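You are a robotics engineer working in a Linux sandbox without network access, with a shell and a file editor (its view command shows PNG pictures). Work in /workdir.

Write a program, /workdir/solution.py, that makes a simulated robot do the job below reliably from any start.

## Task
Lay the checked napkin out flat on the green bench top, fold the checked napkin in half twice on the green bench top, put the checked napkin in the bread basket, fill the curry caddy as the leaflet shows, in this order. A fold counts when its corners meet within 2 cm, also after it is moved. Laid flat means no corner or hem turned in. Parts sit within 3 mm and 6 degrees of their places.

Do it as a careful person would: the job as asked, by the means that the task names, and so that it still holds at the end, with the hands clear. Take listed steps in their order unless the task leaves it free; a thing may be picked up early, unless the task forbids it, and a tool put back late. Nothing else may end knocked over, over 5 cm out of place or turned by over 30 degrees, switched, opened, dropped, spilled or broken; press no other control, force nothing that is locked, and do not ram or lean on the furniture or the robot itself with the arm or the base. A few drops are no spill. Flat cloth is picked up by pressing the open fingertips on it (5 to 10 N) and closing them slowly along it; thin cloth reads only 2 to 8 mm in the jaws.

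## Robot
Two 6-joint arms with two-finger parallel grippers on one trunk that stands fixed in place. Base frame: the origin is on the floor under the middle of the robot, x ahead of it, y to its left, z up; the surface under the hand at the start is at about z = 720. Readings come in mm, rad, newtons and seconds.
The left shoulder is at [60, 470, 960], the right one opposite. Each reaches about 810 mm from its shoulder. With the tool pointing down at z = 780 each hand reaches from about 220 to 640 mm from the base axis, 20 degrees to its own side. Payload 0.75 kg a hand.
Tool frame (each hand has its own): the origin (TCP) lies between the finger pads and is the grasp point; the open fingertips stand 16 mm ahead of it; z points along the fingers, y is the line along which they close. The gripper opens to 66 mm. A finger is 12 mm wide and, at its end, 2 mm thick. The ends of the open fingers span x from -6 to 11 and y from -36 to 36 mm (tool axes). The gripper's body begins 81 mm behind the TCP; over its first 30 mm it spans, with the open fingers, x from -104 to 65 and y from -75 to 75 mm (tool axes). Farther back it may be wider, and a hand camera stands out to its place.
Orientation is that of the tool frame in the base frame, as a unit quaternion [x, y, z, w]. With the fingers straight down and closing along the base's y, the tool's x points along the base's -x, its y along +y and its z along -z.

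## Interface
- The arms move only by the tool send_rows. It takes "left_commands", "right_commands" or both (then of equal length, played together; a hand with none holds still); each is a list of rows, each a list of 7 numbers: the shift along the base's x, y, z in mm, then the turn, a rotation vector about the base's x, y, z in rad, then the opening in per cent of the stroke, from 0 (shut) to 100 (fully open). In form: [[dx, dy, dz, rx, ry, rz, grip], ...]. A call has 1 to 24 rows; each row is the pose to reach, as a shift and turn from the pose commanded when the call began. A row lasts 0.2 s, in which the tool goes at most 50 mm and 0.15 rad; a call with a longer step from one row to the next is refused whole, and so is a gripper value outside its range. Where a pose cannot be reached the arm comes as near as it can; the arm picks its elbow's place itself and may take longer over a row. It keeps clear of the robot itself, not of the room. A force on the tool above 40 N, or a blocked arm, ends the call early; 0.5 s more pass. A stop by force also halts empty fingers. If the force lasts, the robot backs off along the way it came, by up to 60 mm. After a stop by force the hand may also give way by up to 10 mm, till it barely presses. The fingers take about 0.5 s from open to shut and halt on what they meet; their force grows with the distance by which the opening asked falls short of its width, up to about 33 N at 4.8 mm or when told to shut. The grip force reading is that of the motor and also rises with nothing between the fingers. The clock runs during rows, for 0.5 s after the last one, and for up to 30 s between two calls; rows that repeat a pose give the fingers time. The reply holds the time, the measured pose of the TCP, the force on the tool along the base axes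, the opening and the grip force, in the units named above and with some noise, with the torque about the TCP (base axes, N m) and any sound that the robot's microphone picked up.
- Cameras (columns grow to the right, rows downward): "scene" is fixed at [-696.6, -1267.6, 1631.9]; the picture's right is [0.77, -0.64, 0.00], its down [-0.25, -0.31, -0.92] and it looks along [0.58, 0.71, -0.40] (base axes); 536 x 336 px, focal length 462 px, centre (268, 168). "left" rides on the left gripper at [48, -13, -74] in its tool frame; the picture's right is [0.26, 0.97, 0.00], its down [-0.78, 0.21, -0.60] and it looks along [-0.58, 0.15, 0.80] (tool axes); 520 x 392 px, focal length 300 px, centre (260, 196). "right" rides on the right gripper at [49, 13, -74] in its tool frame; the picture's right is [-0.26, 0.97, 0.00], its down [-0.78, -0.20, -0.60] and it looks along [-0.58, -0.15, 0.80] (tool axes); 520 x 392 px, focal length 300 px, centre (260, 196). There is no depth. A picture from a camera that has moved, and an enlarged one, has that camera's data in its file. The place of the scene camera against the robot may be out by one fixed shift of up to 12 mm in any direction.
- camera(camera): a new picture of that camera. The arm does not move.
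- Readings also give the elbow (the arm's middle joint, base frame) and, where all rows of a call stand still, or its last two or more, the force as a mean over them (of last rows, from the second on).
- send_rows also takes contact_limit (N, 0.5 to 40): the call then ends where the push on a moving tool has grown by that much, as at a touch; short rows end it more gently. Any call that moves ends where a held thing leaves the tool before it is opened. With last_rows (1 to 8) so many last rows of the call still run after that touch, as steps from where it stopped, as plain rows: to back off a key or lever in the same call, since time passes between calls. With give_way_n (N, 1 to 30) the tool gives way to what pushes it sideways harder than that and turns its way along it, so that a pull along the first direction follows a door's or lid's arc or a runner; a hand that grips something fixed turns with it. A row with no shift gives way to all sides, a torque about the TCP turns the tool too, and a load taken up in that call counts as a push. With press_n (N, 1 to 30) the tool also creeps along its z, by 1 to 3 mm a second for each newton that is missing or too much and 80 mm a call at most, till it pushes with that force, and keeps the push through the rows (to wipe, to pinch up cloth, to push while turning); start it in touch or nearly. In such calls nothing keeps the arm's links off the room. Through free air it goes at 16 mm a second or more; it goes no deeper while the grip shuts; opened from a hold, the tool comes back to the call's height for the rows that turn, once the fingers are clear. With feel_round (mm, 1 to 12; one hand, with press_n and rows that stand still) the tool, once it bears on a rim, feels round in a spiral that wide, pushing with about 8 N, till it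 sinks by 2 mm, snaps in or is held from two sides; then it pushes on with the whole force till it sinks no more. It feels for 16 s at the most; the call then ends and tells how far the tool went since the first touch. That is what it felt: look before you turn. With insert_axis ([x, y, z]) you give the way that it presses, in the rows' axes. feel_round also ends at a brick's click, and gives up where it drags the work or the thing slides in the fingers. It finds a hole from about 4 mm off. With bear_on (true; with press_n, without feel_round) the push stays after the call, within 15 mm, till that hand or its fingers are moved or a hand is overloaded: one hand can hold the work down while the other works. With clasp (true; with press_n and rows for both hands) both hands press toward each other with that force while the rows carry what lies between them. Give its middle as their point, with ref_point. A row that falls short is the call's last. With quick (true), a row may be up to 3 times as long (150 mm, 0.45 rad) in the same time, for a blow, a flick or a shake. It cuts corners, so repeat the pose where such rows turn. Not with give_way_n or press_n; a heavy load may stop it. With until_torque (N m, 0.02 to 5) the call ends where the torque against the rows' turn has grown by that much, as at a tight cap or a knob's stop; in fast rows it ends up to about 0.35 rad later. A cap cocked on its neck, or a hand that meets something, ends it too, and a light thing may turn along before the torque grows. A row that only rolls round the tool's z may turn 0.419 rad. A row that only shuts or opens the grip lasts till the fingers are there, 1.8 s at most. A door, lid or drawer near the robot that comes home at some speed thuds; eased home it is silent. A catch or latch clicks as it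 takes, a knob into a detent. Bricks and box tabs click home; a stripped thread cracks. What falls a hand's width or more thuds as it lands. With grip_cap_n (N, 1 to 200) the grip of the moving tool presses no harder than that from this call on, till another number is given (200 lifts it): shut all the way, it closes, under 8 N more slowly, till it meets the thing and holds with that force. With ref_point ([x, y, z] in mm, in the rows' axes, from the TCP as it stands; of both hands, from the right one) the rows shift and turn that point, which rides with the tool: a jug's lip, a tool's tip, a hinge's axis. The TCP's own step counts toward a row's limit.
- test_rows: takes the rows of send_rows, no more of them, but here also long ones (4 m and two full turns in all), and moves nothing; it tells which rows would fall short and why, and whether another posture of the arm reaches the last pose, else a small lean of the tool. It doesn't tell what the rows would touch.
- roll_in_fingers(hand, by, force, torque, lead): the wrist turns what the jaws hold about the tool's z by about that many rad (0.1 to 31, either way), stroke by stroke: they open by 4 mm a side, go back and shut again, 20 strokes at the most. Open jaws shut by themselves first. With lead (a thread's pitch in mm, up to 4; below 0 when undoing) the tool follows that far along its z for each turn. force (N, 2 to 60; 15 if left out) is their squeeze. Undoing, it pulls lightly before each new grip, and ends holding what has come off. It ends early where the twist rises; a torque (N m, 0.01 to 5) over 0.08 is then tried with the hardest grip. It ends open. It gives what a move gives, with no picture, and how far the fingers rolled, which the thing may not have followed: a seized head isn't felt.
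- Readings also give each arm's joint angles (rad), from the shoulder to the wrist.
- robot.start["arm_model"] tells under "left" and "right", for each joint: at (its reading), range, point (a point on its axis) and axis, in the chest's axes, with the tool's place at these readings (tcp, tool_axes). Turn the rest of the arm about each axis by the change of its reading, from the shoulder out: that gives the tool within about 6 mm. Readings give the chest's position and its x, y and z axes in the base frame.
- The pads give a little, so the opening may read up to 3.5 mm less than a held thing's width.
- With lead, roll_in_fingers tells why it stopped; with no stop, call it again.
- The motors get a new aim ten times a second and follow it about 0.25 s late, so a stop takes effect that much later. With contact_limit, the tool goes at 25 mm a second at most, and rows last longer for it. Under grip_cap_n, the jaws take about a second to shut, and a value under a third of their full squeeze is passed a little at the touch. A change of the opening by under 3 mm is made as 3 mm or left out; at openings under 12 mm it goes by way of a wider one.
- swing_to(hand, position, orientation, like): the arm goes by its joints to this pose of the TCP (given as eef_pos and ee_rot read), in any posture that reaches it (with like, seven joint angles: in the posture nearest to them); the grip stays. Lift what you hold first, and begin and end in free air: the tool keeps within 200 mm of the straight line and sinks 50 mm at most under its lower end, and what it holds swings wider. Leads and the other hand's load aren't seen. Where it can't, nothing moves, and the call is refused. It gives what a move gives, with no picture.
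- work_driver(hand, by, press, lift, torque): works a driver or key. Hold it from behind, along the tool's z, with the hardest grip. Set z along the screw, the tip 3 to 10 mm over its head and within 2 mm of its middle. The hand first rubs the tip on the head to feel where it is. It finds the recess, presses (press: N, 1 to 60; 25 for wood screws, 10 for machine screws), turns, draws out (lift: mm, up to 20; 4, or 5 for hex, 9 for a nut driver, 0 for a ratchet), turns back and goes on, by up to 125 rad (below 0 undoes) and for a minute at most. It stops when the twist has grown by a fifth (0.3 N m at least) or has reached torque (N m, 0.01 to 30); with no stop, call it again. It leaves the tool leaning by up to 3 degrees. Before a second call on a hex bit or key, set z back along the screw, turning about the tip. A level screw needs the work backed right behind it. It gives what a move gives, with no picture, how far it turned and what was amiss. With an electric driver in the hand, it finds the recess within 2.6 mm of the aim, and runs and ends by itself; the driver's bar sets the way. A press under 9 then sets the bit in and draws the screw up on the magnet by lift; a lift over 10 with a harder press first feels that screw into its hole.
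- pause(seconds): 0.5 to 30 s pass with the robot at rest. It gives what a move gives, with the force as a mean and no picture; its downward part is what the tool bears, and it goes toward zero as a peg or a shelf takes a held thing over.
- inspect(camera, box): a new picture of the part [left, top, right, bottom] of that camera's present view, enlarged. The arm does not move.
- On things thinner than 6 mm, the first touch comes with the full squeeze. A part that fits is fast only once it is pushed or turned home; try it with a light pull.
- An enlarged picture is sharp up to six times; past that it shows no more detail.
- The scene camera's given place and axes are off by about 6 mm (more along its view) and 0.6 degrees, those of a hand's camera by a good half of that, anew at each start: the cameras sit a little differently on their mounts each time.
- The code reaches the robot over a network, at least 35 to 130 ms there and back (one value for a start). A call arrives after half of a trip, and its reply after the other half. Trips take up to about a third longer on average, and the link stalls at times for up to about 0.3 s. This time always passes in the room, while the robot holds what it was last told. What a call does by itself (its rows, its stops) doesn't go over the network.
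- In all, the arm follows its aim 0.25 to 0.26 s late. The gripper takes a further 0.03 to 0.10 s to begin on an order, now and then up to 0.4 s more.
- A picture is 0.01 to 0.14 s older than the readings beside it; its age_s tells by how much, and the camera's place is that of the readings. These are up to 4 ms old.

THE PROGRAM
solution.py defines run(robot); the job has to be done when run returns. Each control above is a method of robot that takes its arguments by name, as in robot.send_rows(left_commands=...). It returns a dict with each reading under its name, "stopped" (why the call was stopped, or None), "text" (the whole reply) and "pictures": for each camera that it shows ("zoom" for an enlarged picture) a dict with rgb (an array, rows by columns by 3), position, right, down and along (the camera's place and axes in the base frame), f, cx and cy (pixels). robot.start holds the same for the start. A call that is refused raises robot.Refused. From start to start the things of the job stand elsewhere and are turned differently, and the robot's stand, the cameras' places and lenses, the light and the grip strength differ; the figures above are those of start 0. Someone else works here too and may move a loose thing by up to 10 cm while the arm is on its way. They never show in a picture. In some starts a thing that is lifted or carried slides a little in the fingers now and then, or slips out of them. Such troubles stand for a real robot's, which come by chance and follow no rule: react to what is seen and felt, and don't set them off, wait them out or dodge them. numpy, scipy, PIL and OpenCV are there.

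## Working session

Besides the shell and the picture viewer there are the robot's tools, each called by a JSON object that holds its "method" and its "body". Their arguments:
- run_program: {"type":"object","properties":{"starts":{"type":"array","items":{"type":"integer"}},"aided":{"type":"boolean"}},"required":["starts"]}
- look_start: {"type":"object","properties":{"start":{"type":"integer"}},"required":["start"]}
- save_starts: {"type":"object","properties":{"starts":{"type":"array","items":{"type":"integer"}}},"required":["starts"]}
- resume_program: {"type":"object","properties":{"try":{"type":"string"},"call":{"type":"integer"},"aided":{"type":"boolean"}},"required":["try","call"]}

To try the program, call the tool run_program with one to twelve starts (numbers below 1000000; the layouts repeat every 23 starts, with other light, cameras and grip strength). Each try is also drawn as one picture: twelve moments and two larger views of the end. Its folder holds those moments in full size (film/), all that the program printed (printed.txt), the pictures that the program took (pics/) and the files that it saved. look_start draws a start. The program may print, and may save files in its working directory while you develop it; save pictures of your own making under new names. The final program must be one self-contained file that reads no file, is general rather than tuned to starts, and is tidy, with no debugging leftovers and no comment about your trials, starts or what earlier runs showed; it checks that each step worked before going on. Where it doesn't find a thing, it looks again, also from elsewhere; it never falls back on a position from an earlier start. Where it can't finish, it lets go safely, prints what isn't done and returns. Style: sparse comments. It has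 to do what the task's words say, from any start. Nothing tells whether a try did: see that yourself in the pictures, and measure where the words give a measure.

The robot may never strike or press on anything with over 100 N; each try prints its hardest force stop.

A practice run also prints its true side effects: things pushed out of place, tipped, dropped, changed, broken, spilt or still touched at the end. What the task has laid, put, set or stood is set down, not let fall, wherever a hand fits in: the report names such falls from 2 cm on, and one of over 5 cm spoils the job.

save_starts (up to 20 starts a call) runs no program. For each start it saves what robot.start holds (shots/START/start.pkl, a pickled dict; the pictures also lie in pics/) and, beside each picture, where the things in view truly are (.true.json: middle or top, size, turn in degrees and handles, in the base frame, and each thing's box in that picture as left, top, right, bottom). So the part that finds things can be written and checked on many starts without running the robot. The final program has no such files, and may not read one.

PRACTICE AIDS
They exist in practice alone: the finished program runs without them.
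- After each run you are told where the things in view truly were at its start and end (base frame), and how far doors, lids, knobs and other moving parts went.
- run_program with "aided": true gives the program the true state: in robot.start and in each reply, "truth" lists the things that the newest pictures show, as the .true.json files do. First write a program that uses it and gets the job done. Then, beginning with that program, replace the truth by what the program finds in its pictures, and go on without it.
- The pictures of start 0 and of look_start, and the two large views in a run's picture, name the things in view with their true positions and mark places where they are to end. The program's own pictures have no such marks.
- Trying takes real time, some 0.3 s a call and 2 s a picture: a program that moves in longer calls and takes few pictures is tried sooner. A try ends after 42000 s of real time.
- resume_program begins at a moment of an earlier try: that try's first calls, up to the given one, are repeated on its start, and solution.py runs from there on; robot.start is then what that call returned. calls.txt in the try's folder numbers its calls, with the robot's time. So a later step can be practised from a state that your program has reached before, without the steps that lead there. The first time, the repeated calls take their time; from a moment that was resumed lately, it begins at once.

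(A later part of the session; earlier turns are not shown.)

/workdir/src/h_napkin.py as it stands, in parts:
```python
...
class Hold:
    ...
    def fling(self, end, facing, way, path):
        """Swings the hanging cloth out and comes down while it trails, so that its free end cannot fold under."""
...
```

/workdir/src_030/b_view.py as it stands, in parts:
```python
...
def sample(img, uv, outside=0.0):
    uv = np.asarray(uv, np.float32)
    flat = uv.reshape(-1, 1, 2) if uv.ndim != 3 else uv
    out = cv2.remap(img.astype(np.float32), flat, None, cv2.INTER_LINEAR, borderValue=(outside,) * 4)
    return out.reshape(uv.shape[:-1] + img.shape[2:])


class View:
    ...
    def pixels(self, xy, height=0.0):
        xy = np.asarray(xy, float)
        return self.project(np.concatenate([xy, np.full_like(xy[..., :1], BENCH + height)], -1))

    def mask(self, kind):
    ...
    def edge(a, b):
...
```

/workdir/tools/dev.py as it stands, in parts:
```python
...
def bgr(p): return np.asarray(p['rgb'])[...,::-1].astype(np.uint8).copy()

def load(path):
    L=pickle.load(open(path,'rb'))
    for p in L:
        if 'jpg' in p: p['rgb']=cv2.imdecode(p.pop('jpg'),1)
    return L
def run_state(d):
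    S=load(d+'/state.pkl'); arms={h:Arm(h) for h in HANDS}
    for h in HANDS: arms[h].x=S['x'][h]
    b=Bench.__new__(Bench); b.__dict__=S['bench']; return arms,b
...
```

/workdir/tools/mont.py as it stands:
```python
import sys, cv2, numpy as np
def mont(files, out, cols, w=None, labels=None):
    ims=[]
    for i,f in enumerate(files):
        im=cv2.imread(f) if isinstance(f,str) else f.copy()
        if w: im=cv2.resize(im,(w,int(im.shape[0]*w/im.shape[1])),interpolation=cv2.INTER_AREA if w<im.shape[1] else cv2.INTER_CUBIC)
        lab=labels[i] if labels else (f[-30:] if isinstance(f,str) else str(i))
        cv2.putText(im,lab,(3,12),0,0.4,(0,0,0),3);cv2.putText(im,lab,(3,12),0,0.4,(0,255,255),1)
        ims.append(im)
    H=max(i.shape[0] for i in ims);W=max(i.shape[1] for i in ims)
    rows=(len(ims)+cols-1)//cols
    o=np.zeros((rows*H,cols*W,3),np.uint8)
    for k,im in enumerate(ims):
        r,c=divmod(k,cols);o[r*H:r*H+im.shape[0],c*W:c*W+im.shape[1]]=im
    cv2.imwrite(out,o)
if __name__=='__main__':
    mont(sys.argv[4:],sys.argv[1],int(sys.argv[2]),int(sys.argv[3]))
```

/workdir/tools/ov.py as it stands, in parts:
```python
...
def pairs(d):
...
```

View /workdir/view/a.png

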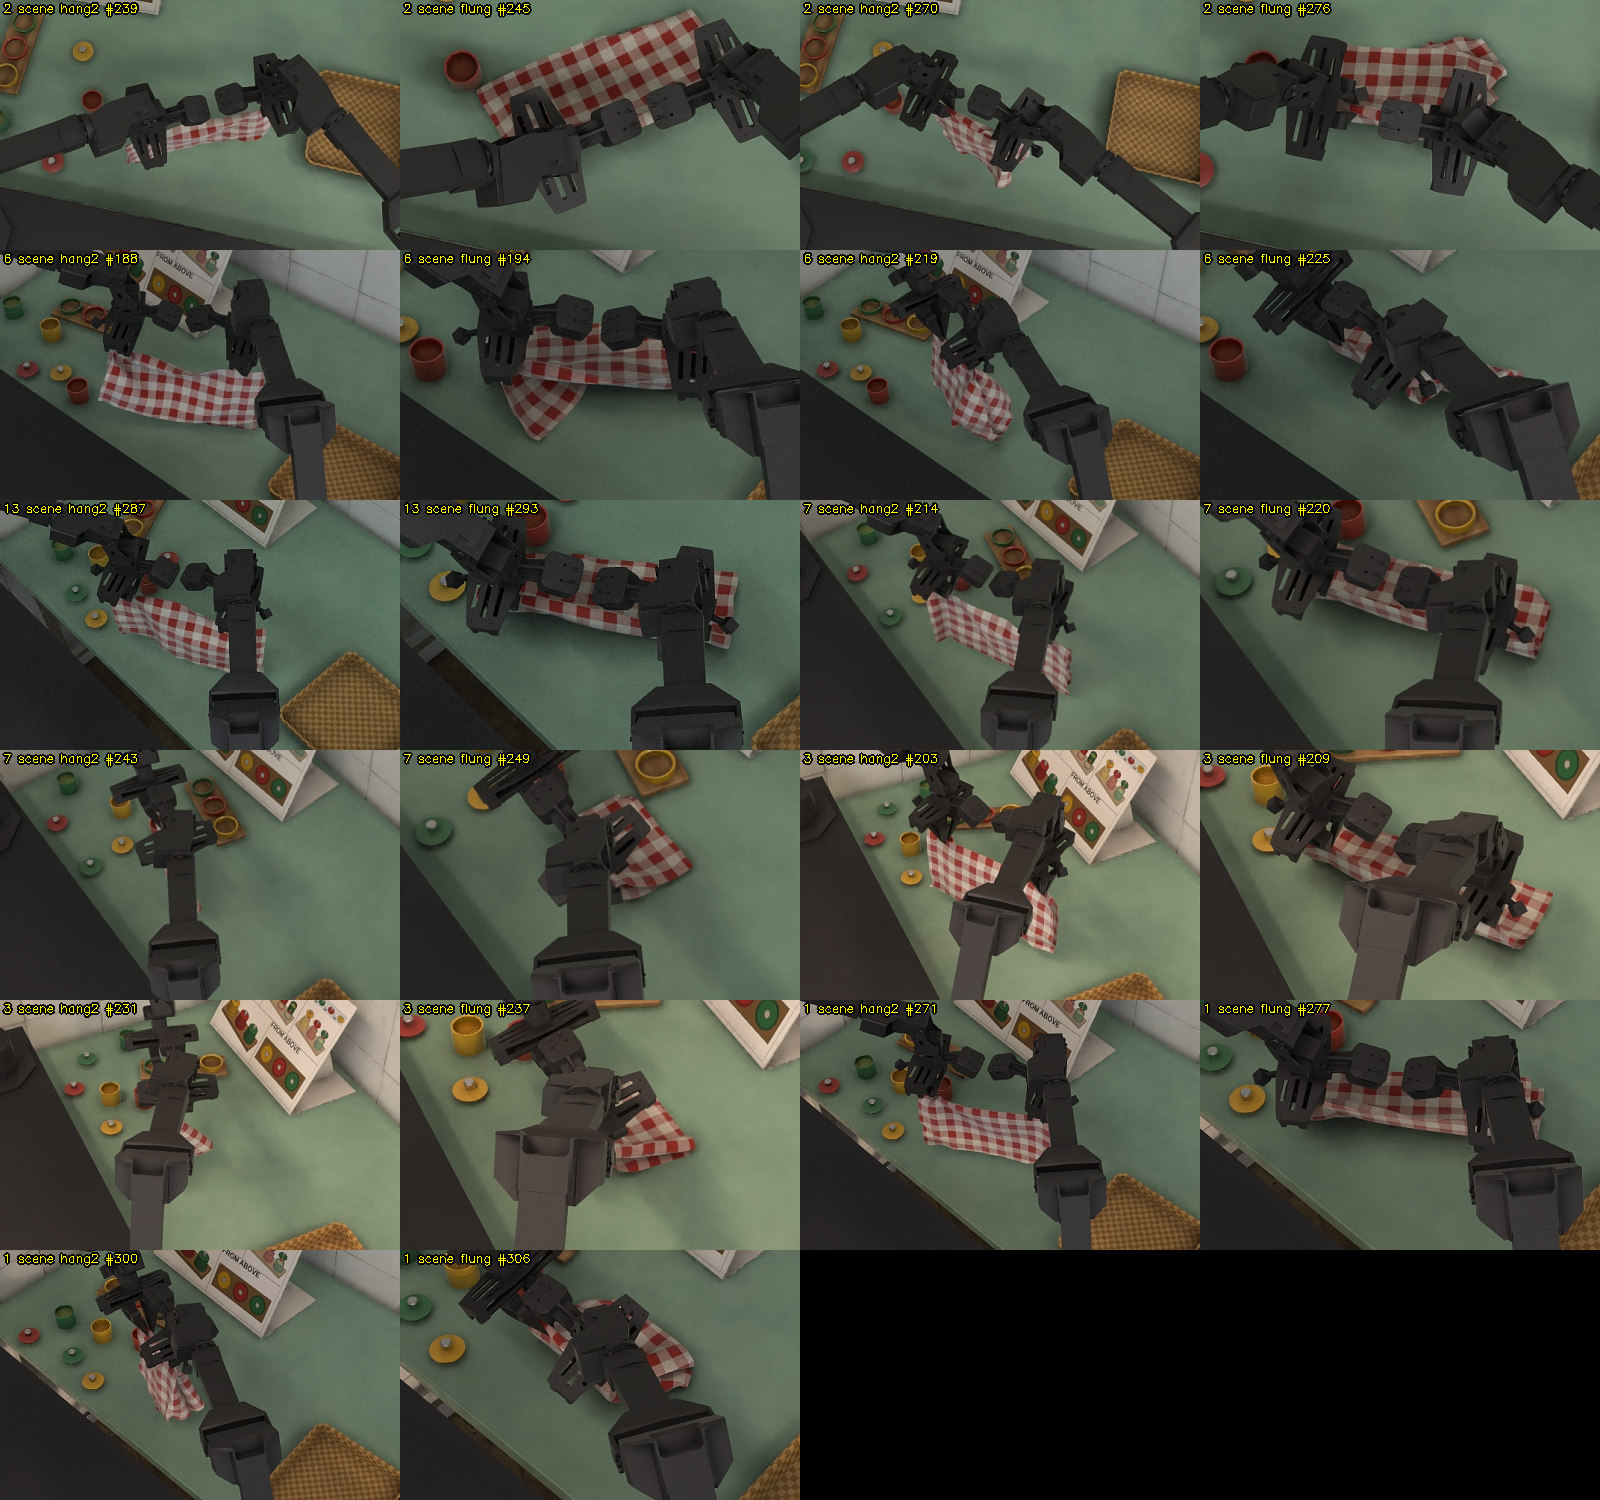

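```bash
cd /workdir && for s in 3 7; do awk '/^BASE /{n++} n>=2' runs/031_start$s/log.txt | cut -c1-190; done; for s in 1 2; do awk '/^BASE /{n++} n>=2' runs/031_start$s/log.txt | cut -c1-190 | head -12; done
python3 - <<'EOF'
import sys; sys.path.insert(0,'/workdir/tools')
from dev import *
ims=[];lab=[]
for s,n0 in ((3,226),(7,238)):
    for p in load(f'/workdir/runs/031_start{s}/log.pkl'):
        if p['n']>=n0 and p['cam']!='scene' and not (p['tag']=='slide.find'): ims.append(cv2.resize(bgr(p),(520,392))); lab.append(f"{s} {p['cam']} {p['tag']} #{p['n']}")
for s,n in ((4,237),(8,126)):
    p=[p for p in load(f'/workdir/runs/031_start{s}/log.pkl') if p['n']<=n and p['f']<310][-1]; ims.append(bgr(p)); lab.append(f"{s} {p['n']}")
print(len(ims)); mont(ims,'/workdir/view/a.png',6,280,lab)
EOF
```

```text
BASE 217
   weave_shift #220-220 t=301 (_ [446.2  95.6] -0.99) -> [ 2.  -1.8]
   weave_shift #221-221 t=301 (_ [362.8  40.4] -0.99) -> [-0.7  2.1]
    touch l [445.7  90.    1. ] F[ 1.5 -1.2 12.8] o59.3 r [367.2  41.9   5.1] F[ 2.3  4.7 11.4] o60.0
     spots {left:([446.2  95.6] -0.99) right:([362.8  40.4] -0.99)} leans {left:0.35 right:0.40} floor {left:-2.99 right:0.89}
    up l [440.4  89.5  31.1] F[ 2.8 -2.9 -3.4] o2.7 r [367.1  37.4  33.9] F[ 1.2  0.8 -2.4] o3.4
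NAP up #228 [[548, 14, 1], [376, 210, 1], [365, 209, 1], [533, -4, 1]] 0.4 top 55.0 sides [260, 11, 271, 23] diag 267 265
NAP hang2 #231 [[393, 169, 64], [368, 165, 53], [368, 161, 47], [379, 144, 49]] 0.08 top 226.0 sides [27, 7, 20, 32] diag 31 24
    flung l [384.9 158.4  52.2] F[ 2.1 -4.9 -2.8] o2.7 r [383.2  61.9  48. ] F[ 3.5  8.8 -1.7] o2.3
NAP flung #236 [[499, 202, 1], [499, 188, 1], [506, 185, 2], [511, 174, 1]] 0.21 top 70.0 sides [14, 7, 12, 30] diag 18 18
NAP flung #237 [[499, 202, 1], [499, 188, 1], [506, 185, 2], [511, 174, 1]] 0.21 top 70.0 sides [14, 7, 12, 30] diag 18 18
 second_fold #217-240 t=330 (Cloth(0.50)) -> None
 look #240-244 t=334 () -> Cloth(0.27)
NAP look #244 [[459, 195, 1], [459, 183, 1], [465, 179, 2], [468, 167, 1]] 0.26 top 25.0 sides [12, 7, 12, 29] diag 17 18
     seen [[293, 41], [455, 21], [459, 195], [301, 203]] box [172.9 180.2] gaps [15.2  8.  12.2  6.6]
 find #244-246 t=336 () -> [ 476.8 -327.7    1.5]
  find #246-248 t=338 () -> [ 476.7 -327.5    1.5]
  find #254-257 t=354 () -> [ 373.1 -127.6    1.8]
 slide #246-257 t=354 ([ 370.  -125.     1.8] Cloth(0.27)) -> None
BASE3 257
    touch l [337.8 165.4   3.2] F[ 1.6 -1.7 14.6] o60.0 r [332.   68.8   5.8] F[ 3.2  5.2 11.8] o59.3
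     spots {left:([337.  166.8] -0.04) right:([332.6  66.9] -0.04)} leans {left:0.35 right:0.40} floor {left:-0.67 right:1.90}
    up l [362.9 162.5  36.8] F[-0.7 -0.2 -3. ] o4.2 r [355.2  67.7  34.4] F[-0.4 -0.2 -2.6] o4.6
NAP up #265 [[436, 206, 2], [458, 189, 3], [460, 188, 4], [466, 175, 1]] 0.21 top 65.0 sides [27, 2, 14, 43] diag 30 16
    touch l [341.1 -79.4  13.1] F[ 1.9 -3.8  1.7] o4.2 r [ 366.2 -179.5   12.2] F[1.4 2.  2.5] o4.6
 stow #257-274 t=379 (Cloth(0.27)) -> None
 find #277-279 t=386 () -> [ 372.6 -126.4    1.8]
NAP end #279 [[414, -23, 5], [458, -72, 47], [428, -31, 5], [447, -52, 9]] 0.25 top 47.0 sides [78, 65, 28, 44] diag 16 44
END t=386 real 3187
BASE 228
   weave_shift #231-231 t=302 (_ [444.4  88.1] -0.97) -> [ 0.1 -0.2]
   weave_shift #232-232 t=302 (_ [361.6  31.9] -0.97) -> [-3.2 -1.1]
    touch l [443.2  86.1   1.3] F[ 6.5 -4.1 12.9] o59.2 r [364.2  28.8   3.7] F[3.9 6.1 9.9] o59.5
   ! call 236 t=309.0 second_fold.pinch ['stopped in row 6 (left hand): the held thing left the tool; the commanded pose is now the measured one']
     spots {left:([444.4  88.1] -0.97) right:([361.6  31.9] -0.97)} leans {left:0.40 right:0.35} floor {left:-2.64 right:0.47}
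    up l [445.9  79.9  34.5] F[ 0.1 -0.7 -2.4] o2.4 r [370.2  42.3  38.2] F[ 1.5  2.1 -3.4] o2.5
NAP up #240 [[505, -37, 1], [510, -17, 1], [410, 228, 4], [409, 223, 1]] 0.41 top 56.0 sides [20, 264, 5, 277] diag 281 260
NAP hang2 #243 [[371, 152, 45], [376, 150, 61], [369, 182, 48], [370, 175, 46]] 0.07 top 218.0 sides [16, 35, 7, 23] diag 30 29
    flung l [383.1 159.6  57. ] F[ 3.2 -2.6 -2.6] o2.5 r [379.7  62.1  52.7] F[ 2.2  6.7 -3.1] o2.5
NAP flung #248 [[500, 190, 1], [485, 177, 7], [490, 201, 1], [494, 194, 1]] 0.21 top 73.0 sides [20, 25, 8, 7] diag 14 20
NAP flung #249 [[500, 190, 1], [485, 177, 7], [490, 201, 1], [494, 194, 1]] 0.21 top 73.0 sides [20, 25, 8, 7] diag 14 20
 second_fold #228-252 t=331 (Cloth(0.51)) -> None
 look #252-256 t=334 () -> Cloth(0.27)
NAP look #256 [[466, 187, 1], [451, 173, 6], [458, 198, 1], [461, 192, 1]] 0.26 top 18.0 sides [21, 26, 6, 7] diag 13 22
     seen [[297, 33], [463, 21], [471, 183], [307, 201]] box [173.7 177.2] gaps [ 9.5  7.6 12.5  5.7]
 find #256-258 t=336 () -> [ 371.7 -382.2    0. ]
  find #258-260 t=337 () -> [ 371.9 -382.7    0. ]
  find #266-269 t=353 () -> [ 370.6 -129.9    0.3]
 slide #258-269 t=353 ([ 370.  -125.     0.3] Cloth(0.27)) -> None
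BASE3 269
    touch l [345.2 158.2   3.5] F[ 3.2 -3.8 11.6] o59.7 r [338.1  61.4   5.7] F[ 4.2  5.6 12.2] o58.9
     spots {left:([341.9 161.3] -0.04) right:([337.9  61.4] -0.04)} leans {left:0.35 right:0.40} floor {left:-0.25 right:1.95}
    up l [368.1 153.6  41.4] F[ 1.3 -2.3 -3.4] o2.7 r [366.3  61.9  37.9] F[-1.3  0.5 -2.3] o4.0
NAP up #277 [[473, 185, 3], [438, 172, 5], [476, 194, 1], [471, 189, 2]] 0.19 top 68.0 sides [37, 44, 7, 4] diag 9 37
    touch l [340.2 -86.3  16.9] F[ 4.3 -9.3  3.4] o2.5 r [ 363.9 -181.1   13.8] F[-1.5  6.7  4.9] o3.9
 stow #269-286 t=378 (Cloth(0.27)) -> None
 find #289-291 t=385 () -> [ 371.1 -130.5    0.2]
NAP end #291 [[440, -32, 5], [415, -53, 9], [458, -39, 23], [428, -25, 5]] 0.25 top 36.0 sides [32, 47, 37, 13] diag 26 31
END t=385 real 3307
BASE 285
   weave_shift #288-288 t=394 (_ [438.4  84.4] -0.94) -> [ 0.4 -1.4]
   weave_shift #289-289 t=394 (_ [357.6  25.6] -0.94) -> [-0.9 -0.7]
    touch l [436.1  81.6   0.3] F[-0.1  1.  12.4] o60.1 r [356.2  27.    6.3] F[ 2.9  5.2 10.2] o60.1
   ! call 293 t=401.9 second_fold.pinch ['stopped in row 6 (right hand): the held thing left the tool; the commanded pose is now the measured one']
     spots {left:([438.4  84.4] -0.94) right:([357.6  25.6] -0.94)} leans {left:0.40 right:0.35} floor {left:-3.66 right:3.26}
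    up l [441.   74.3  31.7] F[ 0.1 -0.2 -2.4] o8.8 r [362.6  38.7  40.7] F[ 0.2  1.4 -2.9] o2.2
NAP up #297 [[400, 219, 3], [407, 215, 1], [530, -40, 1], [532, -18, 1]] 0.41 top 53.0 sides [8, 283, 22, 271] diag 289 264
NAP hang2 #300 [[356, 171, 50], [335, 108, 19], [340, 114, 18], [363, 166, 74]] 0.09 top 219.0 sides [73, 7, 79, 25] diag 67 84
    flung l [382.3 161.3  53.2] F[ 3.  -5.9 -3.5] o8.6 r [379.7  64.1  57.4] F[ 4.   9.  -1.4] o2.2
NAP flung #305 [[492, 184, 1], [441, 54, 1], [453, 55, 1], [485, 173, 2]] 0.25 top 72.0 sides [139, 12, 122, 13] diag 134 126
NAP flung #306 [[492, 184, 1], [441, 54, 1], [453, 55, 1], [485, 173, 2]] 0.25 top 72.0 sides [139, 12, 122, 13] diag 134 126
BASE 256
   weave_shift #259-259 t=346 (_ [446.   97.7] -0.96) -> [ 1.5 -1.1]
   weave_shift #260-260 t=346 (_ [364.   40.3] -0.96) -> [1.9 0.7]
    touch l [444.5  92.1  -0.1] F[ 3.8 -2.2 12.9] o59.7 r [368.7  40.1   7.4] F[ 3.9  6.3 11.3] o60.0
     spots {left:([446.   97.7] -0.96) right:([364.   40.3] -0.96)} leans {left:0.35 right:0.40} floor {left:-3.96 right:3.71}
    up l [438.8  92.8  32.1] F[-1.1 -0.5 -3. ] o10.8 r [368.6  36.   38.3] F[ 1.   2.8 -3.8] o2.1
NAP up #267 [[373, 203, 1], [516, -44, 1], [548, 14, 1], [361, 217, 1]] 0.44 top 57.0 sides [285, 66, 276, 18] diag 257 303
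NAP hang2 #270 [[337, 66, 16], [351, 12, 17], [372, 165, 65], [348, 144, 48]] 0.14 top 227.0 sides [55, 161, 36, 85] diag 115 135
    flung l [383.9 159.2  54. ] F[ 2.5 -4.4 -2.9] o10.8 r [379.   60.7  59.7] F[ 3.4  8.4 -2.3] o2.1
NAP flung #275 [[484, 80, 1], [534, 7, 1], [484, 200, 1], [481, 160, 1]] 0.28 top 79.0 sides [88, 199, 40, 80] diag 120 161
NAP flung #276 [[484, 80, 1], [534, 7, 1], [484, 200, 1], [481, 160, 1]] 0.28 top 79.0 sides [88, 199, 40, 80] diag 120 161
 second_fold #256-279 t=374 (Cloth(0.54)) -> None
26
```

View /workdir/view/a.png

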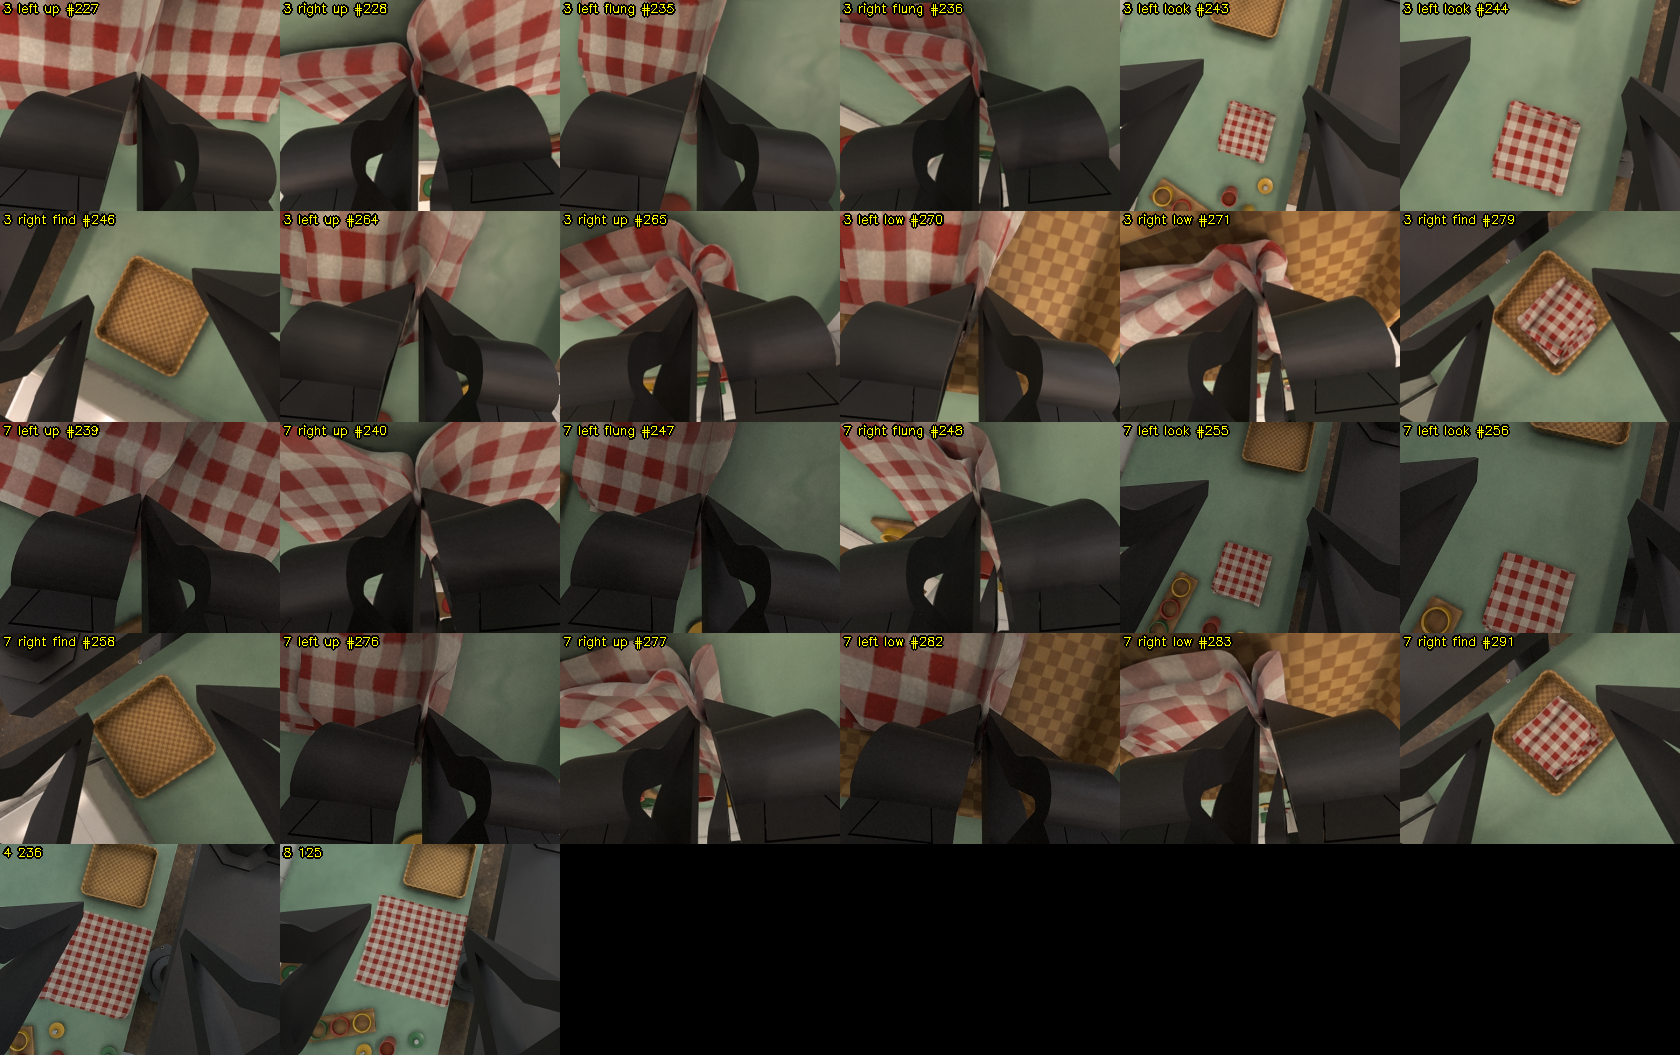

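```bash
cd /workdir; ls runs | sed 's/_start.*//' | uniq -c | tr '\n' ' '; ls exp
```

```text
      1 003       3 004       2 005      12 006       6 007       6 008       7 009       1 010       1 011       1 012       1 013       1 014       1 015       1 016       6 017       6 018      12 019      12 020       1 021       1 022       1 023       1 024       1 025       1 026       1 027       1 028      12 029       1 030      12 031 common.py
counter
e1.py
e2.py
e3.py
e4.py
e5.py
e6.py
e7.py
e8.py
e9.py
lib5.py
m1.py
t1.py
t2.py
t3.py
t4.py
t5.py
t6.py
t7.py
t8.py
trace.py
```

```bash
cd /workdir && cat runs/024*/log.txt | cut -c1-230 | tail -70; cat src/b_view.py | head -150
```

```text
 look #0-5 t=64 () -> Cloth(0.97)
NAP look #5 [[572, -135, 6], [261, -122, 1], [259, 207, 1], [577, 185, 19]] 0.95 top 19.0 sides [311, 329, 319, 320] diag 463 440
     seen [[265, -119], [577, -135], [591, 185], [265, 207]] box [337.4 338.7] gaps [24.5 12.6 12.   6.3]
  weave_shift #9-9 t=70 (_ [431.3 163.5] 0.01) -> [-1.  -0.3]
  weave_shift #10-10 t=70 (_ [432.7 -76.5] 0.01) -> [-1.4 -5.2]
    touch l [434.  158.5   3.6] F[-3.5  3.6 12. ] o60.2 r [431.6 -76.1   0.8] F[-4.4 -5.  10.7] o59.9
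 pinch #5-15 t=84 ({left:([431.3 163.5] 0.01) right:([432.7 -76.5] 0.01)} {left:-0.00 right:-0.00}) -> None
    up l [427.4 160.   38.1] F[ 4.1 -3.6 -3.2] o1.8 r [425.5 -79.3  30.1] F[ 3.9  4.3 -2.7] o1.8
NAP up #17 [[542, -145, 5], [282, -124, 1], [288, 202, 4], [551, 184, 20]] 0.81 top 52.0 sides [260, 326, 264, 329] diag 430 409
 lay_folded #18-22 t=94 (_ [333.  25.] 0.00 -1) -> None
 look #22-26 t=99 () -> Cloth(0.48)
NAP look #26 [[461, -135, 10], [469, -131, 1], [470, 182, 5], [465, 171, 19]] 0.47 top 38.0 sides [12, 313, 18, 306] diag 317 302
     seen [[319, -129], [467, -139], [477, 181], [319, 185]] box [170. 324.] gaps [14.2 12.1  7.1  7.7]
BASE 26
    touch l [435.4 110.    4.2] F[-4.4  4.5 17.2] o65.9 r [394.2 -63.5   2. ] F[-2.9 -3.9 14.9] o65.9
   ! call 31 t=108.6  ['stopped in row 4 (right hand): the held thing left the tool; the commanded pose is now the measured one']
    A25 l [450.7  92.8   3.8] F[-7.   4.8 27.4] o2.0 r [409.7 -45.4   1.7] F[-5.1 -5.2 27.1] o2.2
TEST A25 moved [[-15, 27, -5], [1, 34, 9], [11, -37, -1], [15, -34, -6]] from [[452, -135], [474, -124], [477, 177], [472, 165]]
     left over [[6, 0, 6], [2, 0, 0], [9, -5, 4], [11, -4, -3]]
    touch l [445.6 111.8   4. ] F[-4.2  3.7  5.4] o65.9 r [391.1 -63.1   1.1] F[-3.3 -4.5  4. ] o65.9
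    B5 l [447.5 108.2   3.9] F[-2.8  2.2  6.8] o2.2 r [392.1 -59.9   1.4] F[-2.3 -3.1  7.3] o6.9
TEST B5 moved [[-8, 6, -14], [-1, 10, 0], [10, -44, -4], [2, -18, -4]] from [[459, -131], [477, -121], [486, 171], [484, 160]]
     left over [[-4, 0, -8], [8, 8, 0], [8, -2, -2], [1, 10, 1]]
    touch l [450.3 107.2   4. ] F[-3.6  3.6  7.2] o65.9 r [400.  -52.1   1.5] F[-3.9 -4.3  6.4] o65.9
    Cslow l [453.3 103.2   3.8] F[-2.6  3.3 13. ] o4.8 r [405.5 -48.7   1.6] F[-1.6 -2.  12.9] o8.4
TEST Cslow moved [[-11, 14, -8], [0, 22, 0], [4, -35, 0], [-2, -26, -2]] from [[453, -133], [486, -111], [496, 167], [489, 166]]
     left over [[6, 0, 13], [0, -5, 0], [-2, 3, -2], [-5, 7, -2]]
    touch l [451.5 153.9   5.2] F[-6.7  4.8  9.2] o60.3 r [ 438.2 -105.7    3.8] F[-3.2 -2.9  7.4] o60.8
    Dedge l [449.  128.3  29.2] F[ 1.5 -1.1 -2.8] o2.0 r [437.9 -84.3  19.6] F[ 1.2  0.2 -4.1] o5.0
TEST Dedge moved [[-3, 46, 16], [2, 35, 0], [-8, -29, 36], [-1, -46, 33]] from [[464, -128], [486, -116], [494, 172], [486, 177]]
    touch l [453.8 125.4   4. ] F[-2.7  2.6  2.8] o2.0 r [442.2 -79.1   6.8] F[-0.1 -0.4  1.8] o5.7
     left over [[10, 11, -11], [-4, -4, -1], [0, -33, 0], [13, -57, -5]]
    touch l [466.2  84.1   7.4] F[-3.2 12.3  7.8] o65.7 r [418.8 -67.6   6.7] F[ -2.7 -12.2   8.5] o65.9
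    Flean l [471.6  81.7   7.6] F[-4.  15.8 13.1] o8.1 r [424.7 -67.3   7.8] F[ -2.1 -15.9  11. ] o6.3
TEST Flean moved [[6, 32, 6], [9, 26, 0], [6, -36, -5], [4, -29, -4]] from [[470, -95], [479, -104], [498, 135], [501, 119]]
     left over [[4, -1, -1], [4, -1, 0], [6, -7, -5], [4, -2, -7]]
 look #76-80 t=182 () -> Cloth(0.39)
NAP look #80 [[474, -96, 16], [483, -105, 0], [504, 128, 1], [505, 117, 4]] 0.39 top 29.0 sides [20, 233, 11, 215] diag 226 223
     seen [[324, -79], [487, -98], [508, 129], [375, 200]] box [180.1 286. ] gaps [17.1  3.9 53.6 33. ]
END t=182 real 1885


# ---------------------------------------------------------------- calibration

def nominal_mount(h):
    s = SIDE[h]
    right = unit(vec(-0.2558 * s, 0.9667, 0))
    along = vec(-0.5769, -0.1526 * s, 0.8025)
    along = unit(along - (along @ right) * right)
    return vec(48.5, 12.8 * s, -73.5), np.column_stack([right, np.cross(along, right), along])


class Arm:
    """How one arm and its camera truly lie against the motors' readings."""
    # joint zeros, give under weight, camera shift, camera turn
    SPREAD = vec(.012, .012, .015, .04, .04, .05, .001, .0015, .015, .015, 2.5, 2.5, 2.5, .008, .008, .008)

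    def __init__(self, h):
        self.h = h
        self.x = np.zeros(16)
        self.mount = nominal_mount(h)

    def true(self, q, load=None):
        load = weight_torques(self.h, q) if load is None else load
        c = chain(self.h, q + self.x[:6] + np.r_[0, self.x[6:10], 0] * load)
        return c[2], c[5]

    def lens(self):
        return self.mount[0] + self.x[10:13], self.mount[1] @ rot(self.x[13:])

    def reading_for(self, tip, r):
        """The joint readings at which the fingertips truly stand at this pose."""
        q = joints_at(self.h, tip, r)
        return q - self.x[:6] - np.r_[0, self.x[6:10], 0] * weight_torques(self.h, q)


# ---------------------------------------------------------------- pictures

def sample(img, uv, outside=0.0):
    uv = np.asarray(uv, np.float32)
    flat = uv.reshape(-1, 1, 2) if uv.ndim != 3 else uv
    out = cv2.remap(img.astype(np.float32), flat, None, cv2.INTER_LINEAR, borderValue=(outside,) * 4)
    return out.reshape(uv.shape[:-1] + img.shape[2:])


class View:
    """A hand camera's picture, with its colours taken against the bench's."""

    def __init__(self, arm, pic, tint=None):
        self.arm = arm
        self.f, self.c = pic["f"], vec(pic["cx"], pic["cy"])
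        r = np.column_stack([pic["right"], pic["down"], pic["along"]]) @ arm.mount[1].T
        self.q = ik(arm.h, np.asarray(pic["position"], float) - r @ arm.mount[0], r)
        self.load = weight_torques(arm.h, self.q)
        self.rgb = cv2.GaussianBlur(np.asarray(pic["rgb"], np.float32), (0, 0), 0.7)
        log = np.log(self.rgb + 8)
        a, b = log[..., 0] - log[..., 1], log[..., 2] - log[..., 1]
        green = (a < -0.03) & (a > -0.35) & (b < -0.05) & (b > -0.35) & (self.rgb[..., 1] > 45)
        if tint is not None:
            green &= np.hypot(a - tint[0], b - tint[1]) < 0.09
        if green.sum() > 3000 or tint is None:
            tint = [float(np.median(v[green])) if green.any() else v0
                    for v, v0 in ((a, -0.15), (b, -0.18), (self.rgb[..., 1], 110.0))]
        self.tint = tint
        self.a, self.b = a - tint[0], b - tint[1]
        self.light = self.rgb[..., 1] / tint[2]
        dark = (self.rgb.max(2) < 0.6 * tint[2]) & (abs(self.a - 0.17) < 0.13) & (self.b > 0.02)
        dark = cv2.morphologyEx(dark.astype(np.uint8), cv2.MORPH_OPEN, np.ones((5, 5), np.uint8))
        count, label, stats, _ = cv2.connectedComponentsWithStats(dark)
        self.dark = ((stats[:, 4] > 1200) & (np.arange(count) > 0))[label]
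        self.free = 1.0 - cv2.dilate(self.dark.astype(np.float32), np.ones((7, 7), np.uint8))
        self.place()

    def place(self):
        (p, r), (shift, turn) = self.arm.true(self.q, self.load), self.arm.lens()
        self.p, self.r = p + r @ shift, r @ turn

    def project(self, points):
        c = (np.asarray(points, float) - self.p) @ self.r
        return np.where(c[..., 2:] > 5, c[..., :2] / np.maximum(c[..., 2:], 5) * self.f + self.c, -1e4)

    def rays(self, uv):
        n = (np.asarray(uv, float) - self.c) / self.f
        return np.concatenate([n, np.ones_like(n[..., :1])], -1) @ self.r.T

    def onto(self, uv, height=0.0):
        d = self.rays(uv)
        return (self.p + d * (BENCH + height - self.p[2]) / np.minimum(d[..., 2:], -0.02))[..., :2]

    def pixels(self, xy, height=0.0):
        xy = np.asarray(xy, float)
        return self.project(np.concatenate([xy, np.full_like(xy[..., :1], BENCH + height)], -1))

    def mask(self, kind):
        a, b = self.a, self.b
        if kind == "bench":
            return (np.hypot(a - 0.01, b) < 0.1) & ~self.dark
        if kind == "red":
            return (a > 0.6) & (b > -0.6)
        if kind == "yellow":
            return (b < -0.48) & (a > 0.22) & (a < 0.65)
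        if kind == "green":
            return (a < -0.1) | ((b < -0.18) & (a < 0.16))
        if kind == "wood":
            return (abs(a - 0.42) < 0.16) & (b < -0.12) & (b > -0.55)
        if kind == "grey":
            return (abs(a - 0.2) < 0.12) & (b > 0.0) & ~self.dark
        return (a > 0.15) & (b > -0.07) & ~self.dark

    def vivid(self, colour):
        """How bright and pure a part's colour is, with the bench near zero."""
        red, green, blue = np.moveaxis(self.rgb * np.exp([-self.tint[0], 0, -self.tint[1]]) / self.tint[2], 2, 0)
        return {"red": red - green, "yellow": green - blue, "green": green - red}[colour]


# ---------------------------------------------------------------- pots, lids and rings

COLOURS = ("yellow", "red", "green")
# radius and height of the circle that is measured
ROUND = {"lid": (25.0, 8.5), "ring": (26.8, 24.0), "pot": (22.3, 42.0)}
SEATED = {"ring": 24.0, "pot": 54.0, "lid": 56.5}
TURN = np.array([heading(a) for a in np.linspace(0, 2 * math.pi, 48, endpoint=False)])


def fit_circle(points, centre, radius, slack=1.0):
    x = np.r_[centre, radius]
    for _ in range(8):
        d = points - x[:2]
        dist = np.linalg.norm(d, axis=1)
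        miss = dist - x[2]
        w = 1 / (1 + (miss / slack) ** 2)
        jac = np.c_[d / dist[:, None], np.ones(len(d))]
        hold = np.diag([1e-3, 1e-3, 0.3])
        x += np.linalg.solve(jac.T @ (jac * w[:, None]) + hold, jac.T @ (w * miss) + hold @ vec(0, 0, radius - x[2]))
    return x[:2], x[2], abs(np.linalg.norm(points - x[:2], axis=1) - x[2])


def fit_round(view, kind, colour, xy, height=None, reach=7.0):
    """Centre, radius and share of the outline found, for a rim or a lid near xy."""
    radius = ROUND[kind][0]
    height = ROUND[kind][1] if height is None else height
    vivid = view.vivid(colour)
    grain = max(0.5, norm(above(xy, height) - view.p) / view.f)
    half = max(2.0, 1.6 * grain)

    def response(centres, radii):
        def ring(r):
            uv = view.pixels(centres[:, None] + TURN[None] * np.reshape(r, (-1, 1, 1)), height)
            return sample(vivid, uv), sample(view.free, uv) > 0.99
        (inner, ok1), (outer, ok2) = ring(radii - half), ring(radii + half)
```

```bash
cd /workdir
python3 - <<'EOF'
import pickle,re,glob
for s in (1,5,10,2,6):
    d=f'/workdir/runs/031_start{s}'; T=pickle.load(open(d+'/times.pkl','rb')); V=re.findall(r"VARIANT .* way (\S+)",open(d+'/log.txt').read())
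    print(s,V,[round(T[i+1][3],2) for i,t in enumerate(T[:-1]) if t[1]=='pause'])
EOF
grep -h "^survey" runs/031_start*/log.txt; sed -n '/#126-138/,$p;' runs/031_start8/log.txt | head -2; grep -B3 "^BASE" runs/031_start8/log.txt | cut -c1-200; tail -5 runs/031_start8/calls.txt; grep -n "look #" runs/031_start8/log.txt
```

```text
1 ['1.0', '-1.0', '1.0', '-1.0', '-1.0', '1.0', '-1.0'] [1.9, 2.0, 2.3, 1.8, 1.8, 2.1, 1.8, 1.5, 1.7]
5 ['-1.0', '1.0', '-1.0', '-1.0', '1.0', '-1.0', '-1.0'] [1.9, 1.9, 2.0, 2.2, 2.0, 2.2, 2.1, 1.5, 1.6]
10 ['-1.0', '1.0', '-1.0', '1.0', '-1.0', '1.0', '-1.0', '-1.0'] [1.9, 2.0, 2.0, 2.0, 2.0, 1.9, 1.9, 2.2]
2 ['-1.0', '-1.0', '1.0', '-1.0', '-1.0', '1.0'] [2.0, 1.9, 1.9, 1.9, 1.9, 1.9, 1.5, 1.5]
6 ['-1.0', '1.0', '-1.0', '1.0'] [2.1, 1.9, 2.1, 1.9, 1.7, 1.5]
survey t=12 8 160.0 [395. -45.] [ 427.  -254.3    1.7]
survey t=12 9 248.0 [420.  20.] [ 425.6 -245.8    0.4]
survey t=13 9 244.0 [415.  10.] [ 520.1 -201.4    0.6]
survey t=13 9 252.0 [425.  20.] [ 510.7 -289.2    1.4]
survey t=12 9 200.0 [395.  20.] [ 486.1 -249.2    1. ]
survey t=12 9 200.0 [395.  20.] [ 480.6 -323.1    1. ]
survey t=13 9 248.0 [420.  20.] [ 415.4 -270.2    1.7]
survey t=13 9 164.0 [395.  20.] [ 413.5 -227.7    1.7]
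survey t=14 9 200.0 [395.  20.] [ 442.5 -191.8    1.9]
survey t=12 9 200.0 [395. -55.] [ 370.2 -236.6    0.4]
survey t=14 9 252.0 [425.  20.] [ 390.9 -232.     0. ]
survey t=12 9 256.0 [425.  20.] [ 540.8 -321.5   -0.5]
 first_fold #126-138 t=191 (Cloth(1.25)) -> EXC
Traceback (most recent call last):
NAP look #126 [[241, -148, 2], [574, -148, 4], [579, 177, 1], [245, 187, 1]] 0.99 top 8.0 sides [333, 325, 334, 335] diag 468 469
     seen [[175, -457], [577, -147], [583, 175], [253, 189]] box [410.8 651.7] gaps [ 13.7 316.3  10.3  75.1]
BASE 126
134 181.9 s send_rows
135 189.6 s send_rows
136 191.1 s send_rows
137 191.2 s camera
138 191.6 s camera
2: look #20-23 t=24 () -> Cloth(0.28)
3:NAP look #23 [[354, 78, 1], [396, -33, 5], [544, -14, 1], [531, 199, 1]] 0.28 top 64.0 sides [118, 149, 213, 214] diag 211 268
25:  look #67-70 t=83 () -> Cloth(0.28)
26:NAP look #70 [[354, 78, 1], [396, -33, 5], [544, -14, 1], [531, 199, 1]] 0.28 top 64.0 sides [118, 149, 213, 214] diag 211 268
41: look #94-99 t=130 () -> Cloth(0.79)
42:NAP look #99 [[271, -140, 3], [478, -197, 4], [553, 121, 1], [249, 174, 1]] 0.77 top 30.0 sides [214, 326, 308, 314] diag 384 435
55: look #122-126 t=171 () -> Cloth(1.25)
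56:NAP look #126 [[241, -148, 2], [574, -148, 4], [579, 177, 1], [245, 187, 1]] 0.99 top 8.0 sides [333, 325, 334, 335] diag 468 469
```

```bash
cd /workdir && cat > /tmp/t.py <<'EOF'
import sys; sys.path.insert(0,'/workdir/tools')
from ov import *
rows=[]
for s,n in ((8,126),(4,234),(9,254),(13,272),(6,173),(1,89)):
    d=f'/workdir/runs/031_start{s}'; arms,b=run_state(d)
    views,T,_=[p for p in pairs(d) if p[2]==n][0]; v=views[0][0]
    g=np.dstack(np.meshgrid(np.arange(340,120,-1.),np.arange(260,-260,-1.),indexing='ij')); uv=v.pixels(g,2)
    im=sample(bgr(views[0][1]),uv).astype(np.uint8); m=(sample(v.mask('napkin'),uv)*255).astype(np.uint8); a=np.clip(sample(v.a,uv)*200,0,255).astype(np.uint8)
    im[int(340-b.front)]=(0,255,255)
    rows.append(np.hstack([im,np.dstack([m]*3),np.dstack([a]*3)]))
    fl=(g[...,0]<b.front-25)&(m>128); cl=(g[...,0]>b.front+25)&(m>128)
    print(s,b.front,[(k,np.percentile(sample(x,uv)[fl],(5,50,95)).round(2) if fl.any() else None,np.percentile(sample(x,uv)[cl],(5,50,95)).round(2)) for k,x in (('a',v.a),('b',v.b),('l',v.light),('r',v.rgb[...,0]/v.tint[2]))])
cv2.imwrite('/workdir/view/a.png',np.vstack(rows))
EOF
python3 /tmp/t.py
```

```text
8 252.0 [('a', array([0.3 , 0.32, 0.34]), array([0.23, 0.41, 1.18])), ('b', array([-0.06, -0.02,  0.01]), array([-0.01,  0.07,  0.08])), ('l', array([0.29, 0.42, 0.59]), array([0.29, 0.86, 1.21])), ('r', array([0.33, 0.49, 0.69]), array([0.86, 1.09, 1.27]))]
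4 248.0 [('a', array([0.28, 0.32, 0.35]), array([0.24, 0.42, 1.2 ])), ('b', array([-0.06, -0.02,  0.01]), array([-0.03,  0.05,  0.07])), ('l', array([0.32, 0.43, 0.58]), array([0.27, 0.82, 1.16])), ('r', array([0.37, 0.5 , 0.69]), array([0.84, 1.06, 1.24]))]
9 256.0 [('a', array([0.22, 0.31, 0.34]), array([0.23, 0.4 , 1.2 ])), ('b', array([-0.06, -0.02,  0.02]), array([-0.04,  0.06,  0.08])), ('l', array([0.25, 0.46, 0.64]), array([0.26, 0.83, 1.18])), ('r', array([0.29, 0.57, 0.79]), array([0.89, 1.13, 1.33]))]
13 252.0 [('a', array([0.3 , 0.32, 0.34]), array([0.23, 0.4 , 1.17])), ('b', array([-0.06, -0.02,  0.01]), array([0.  , 0.07, 0.08])), ('l', array([0.35, 0.45, 0.61]), array([0.28, 0.85, 1.19])), ('r', array([0.39, 0.51, 0.71]), array([0.83, 1.05, 1.24]))]
6 200.0 [('a', array([0.25, 0.33, 0.35]), array([0.22, 0.4 , 1.18])), ('b', array([-0.06, -0.02,  0.02]), array([-0.02,  0.06,  0.08])), ('l', array([0.34, 0.5 , 0.67]), array([0.25, 0.78, 1.11])), ('r', array([0.39, 0.6 , 0.81]), array([0.79, 1.  , 1.22]))]
1 248.0 [('a', array([0.23, 0.34, 0.37]), array([0.23, 0.41, 1.2 ])), ('b', array([-0.07, -0.05,  0.03]), array([-0.03,  0.06,  0.07])), ('l', array([0.19, 0.49, 0.63]), array([0.27, 0.84, 1.2 ])), ('r', array([0.23, 0.66, 0.84]), array([0.93, 1.18, 1.39]))]
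```

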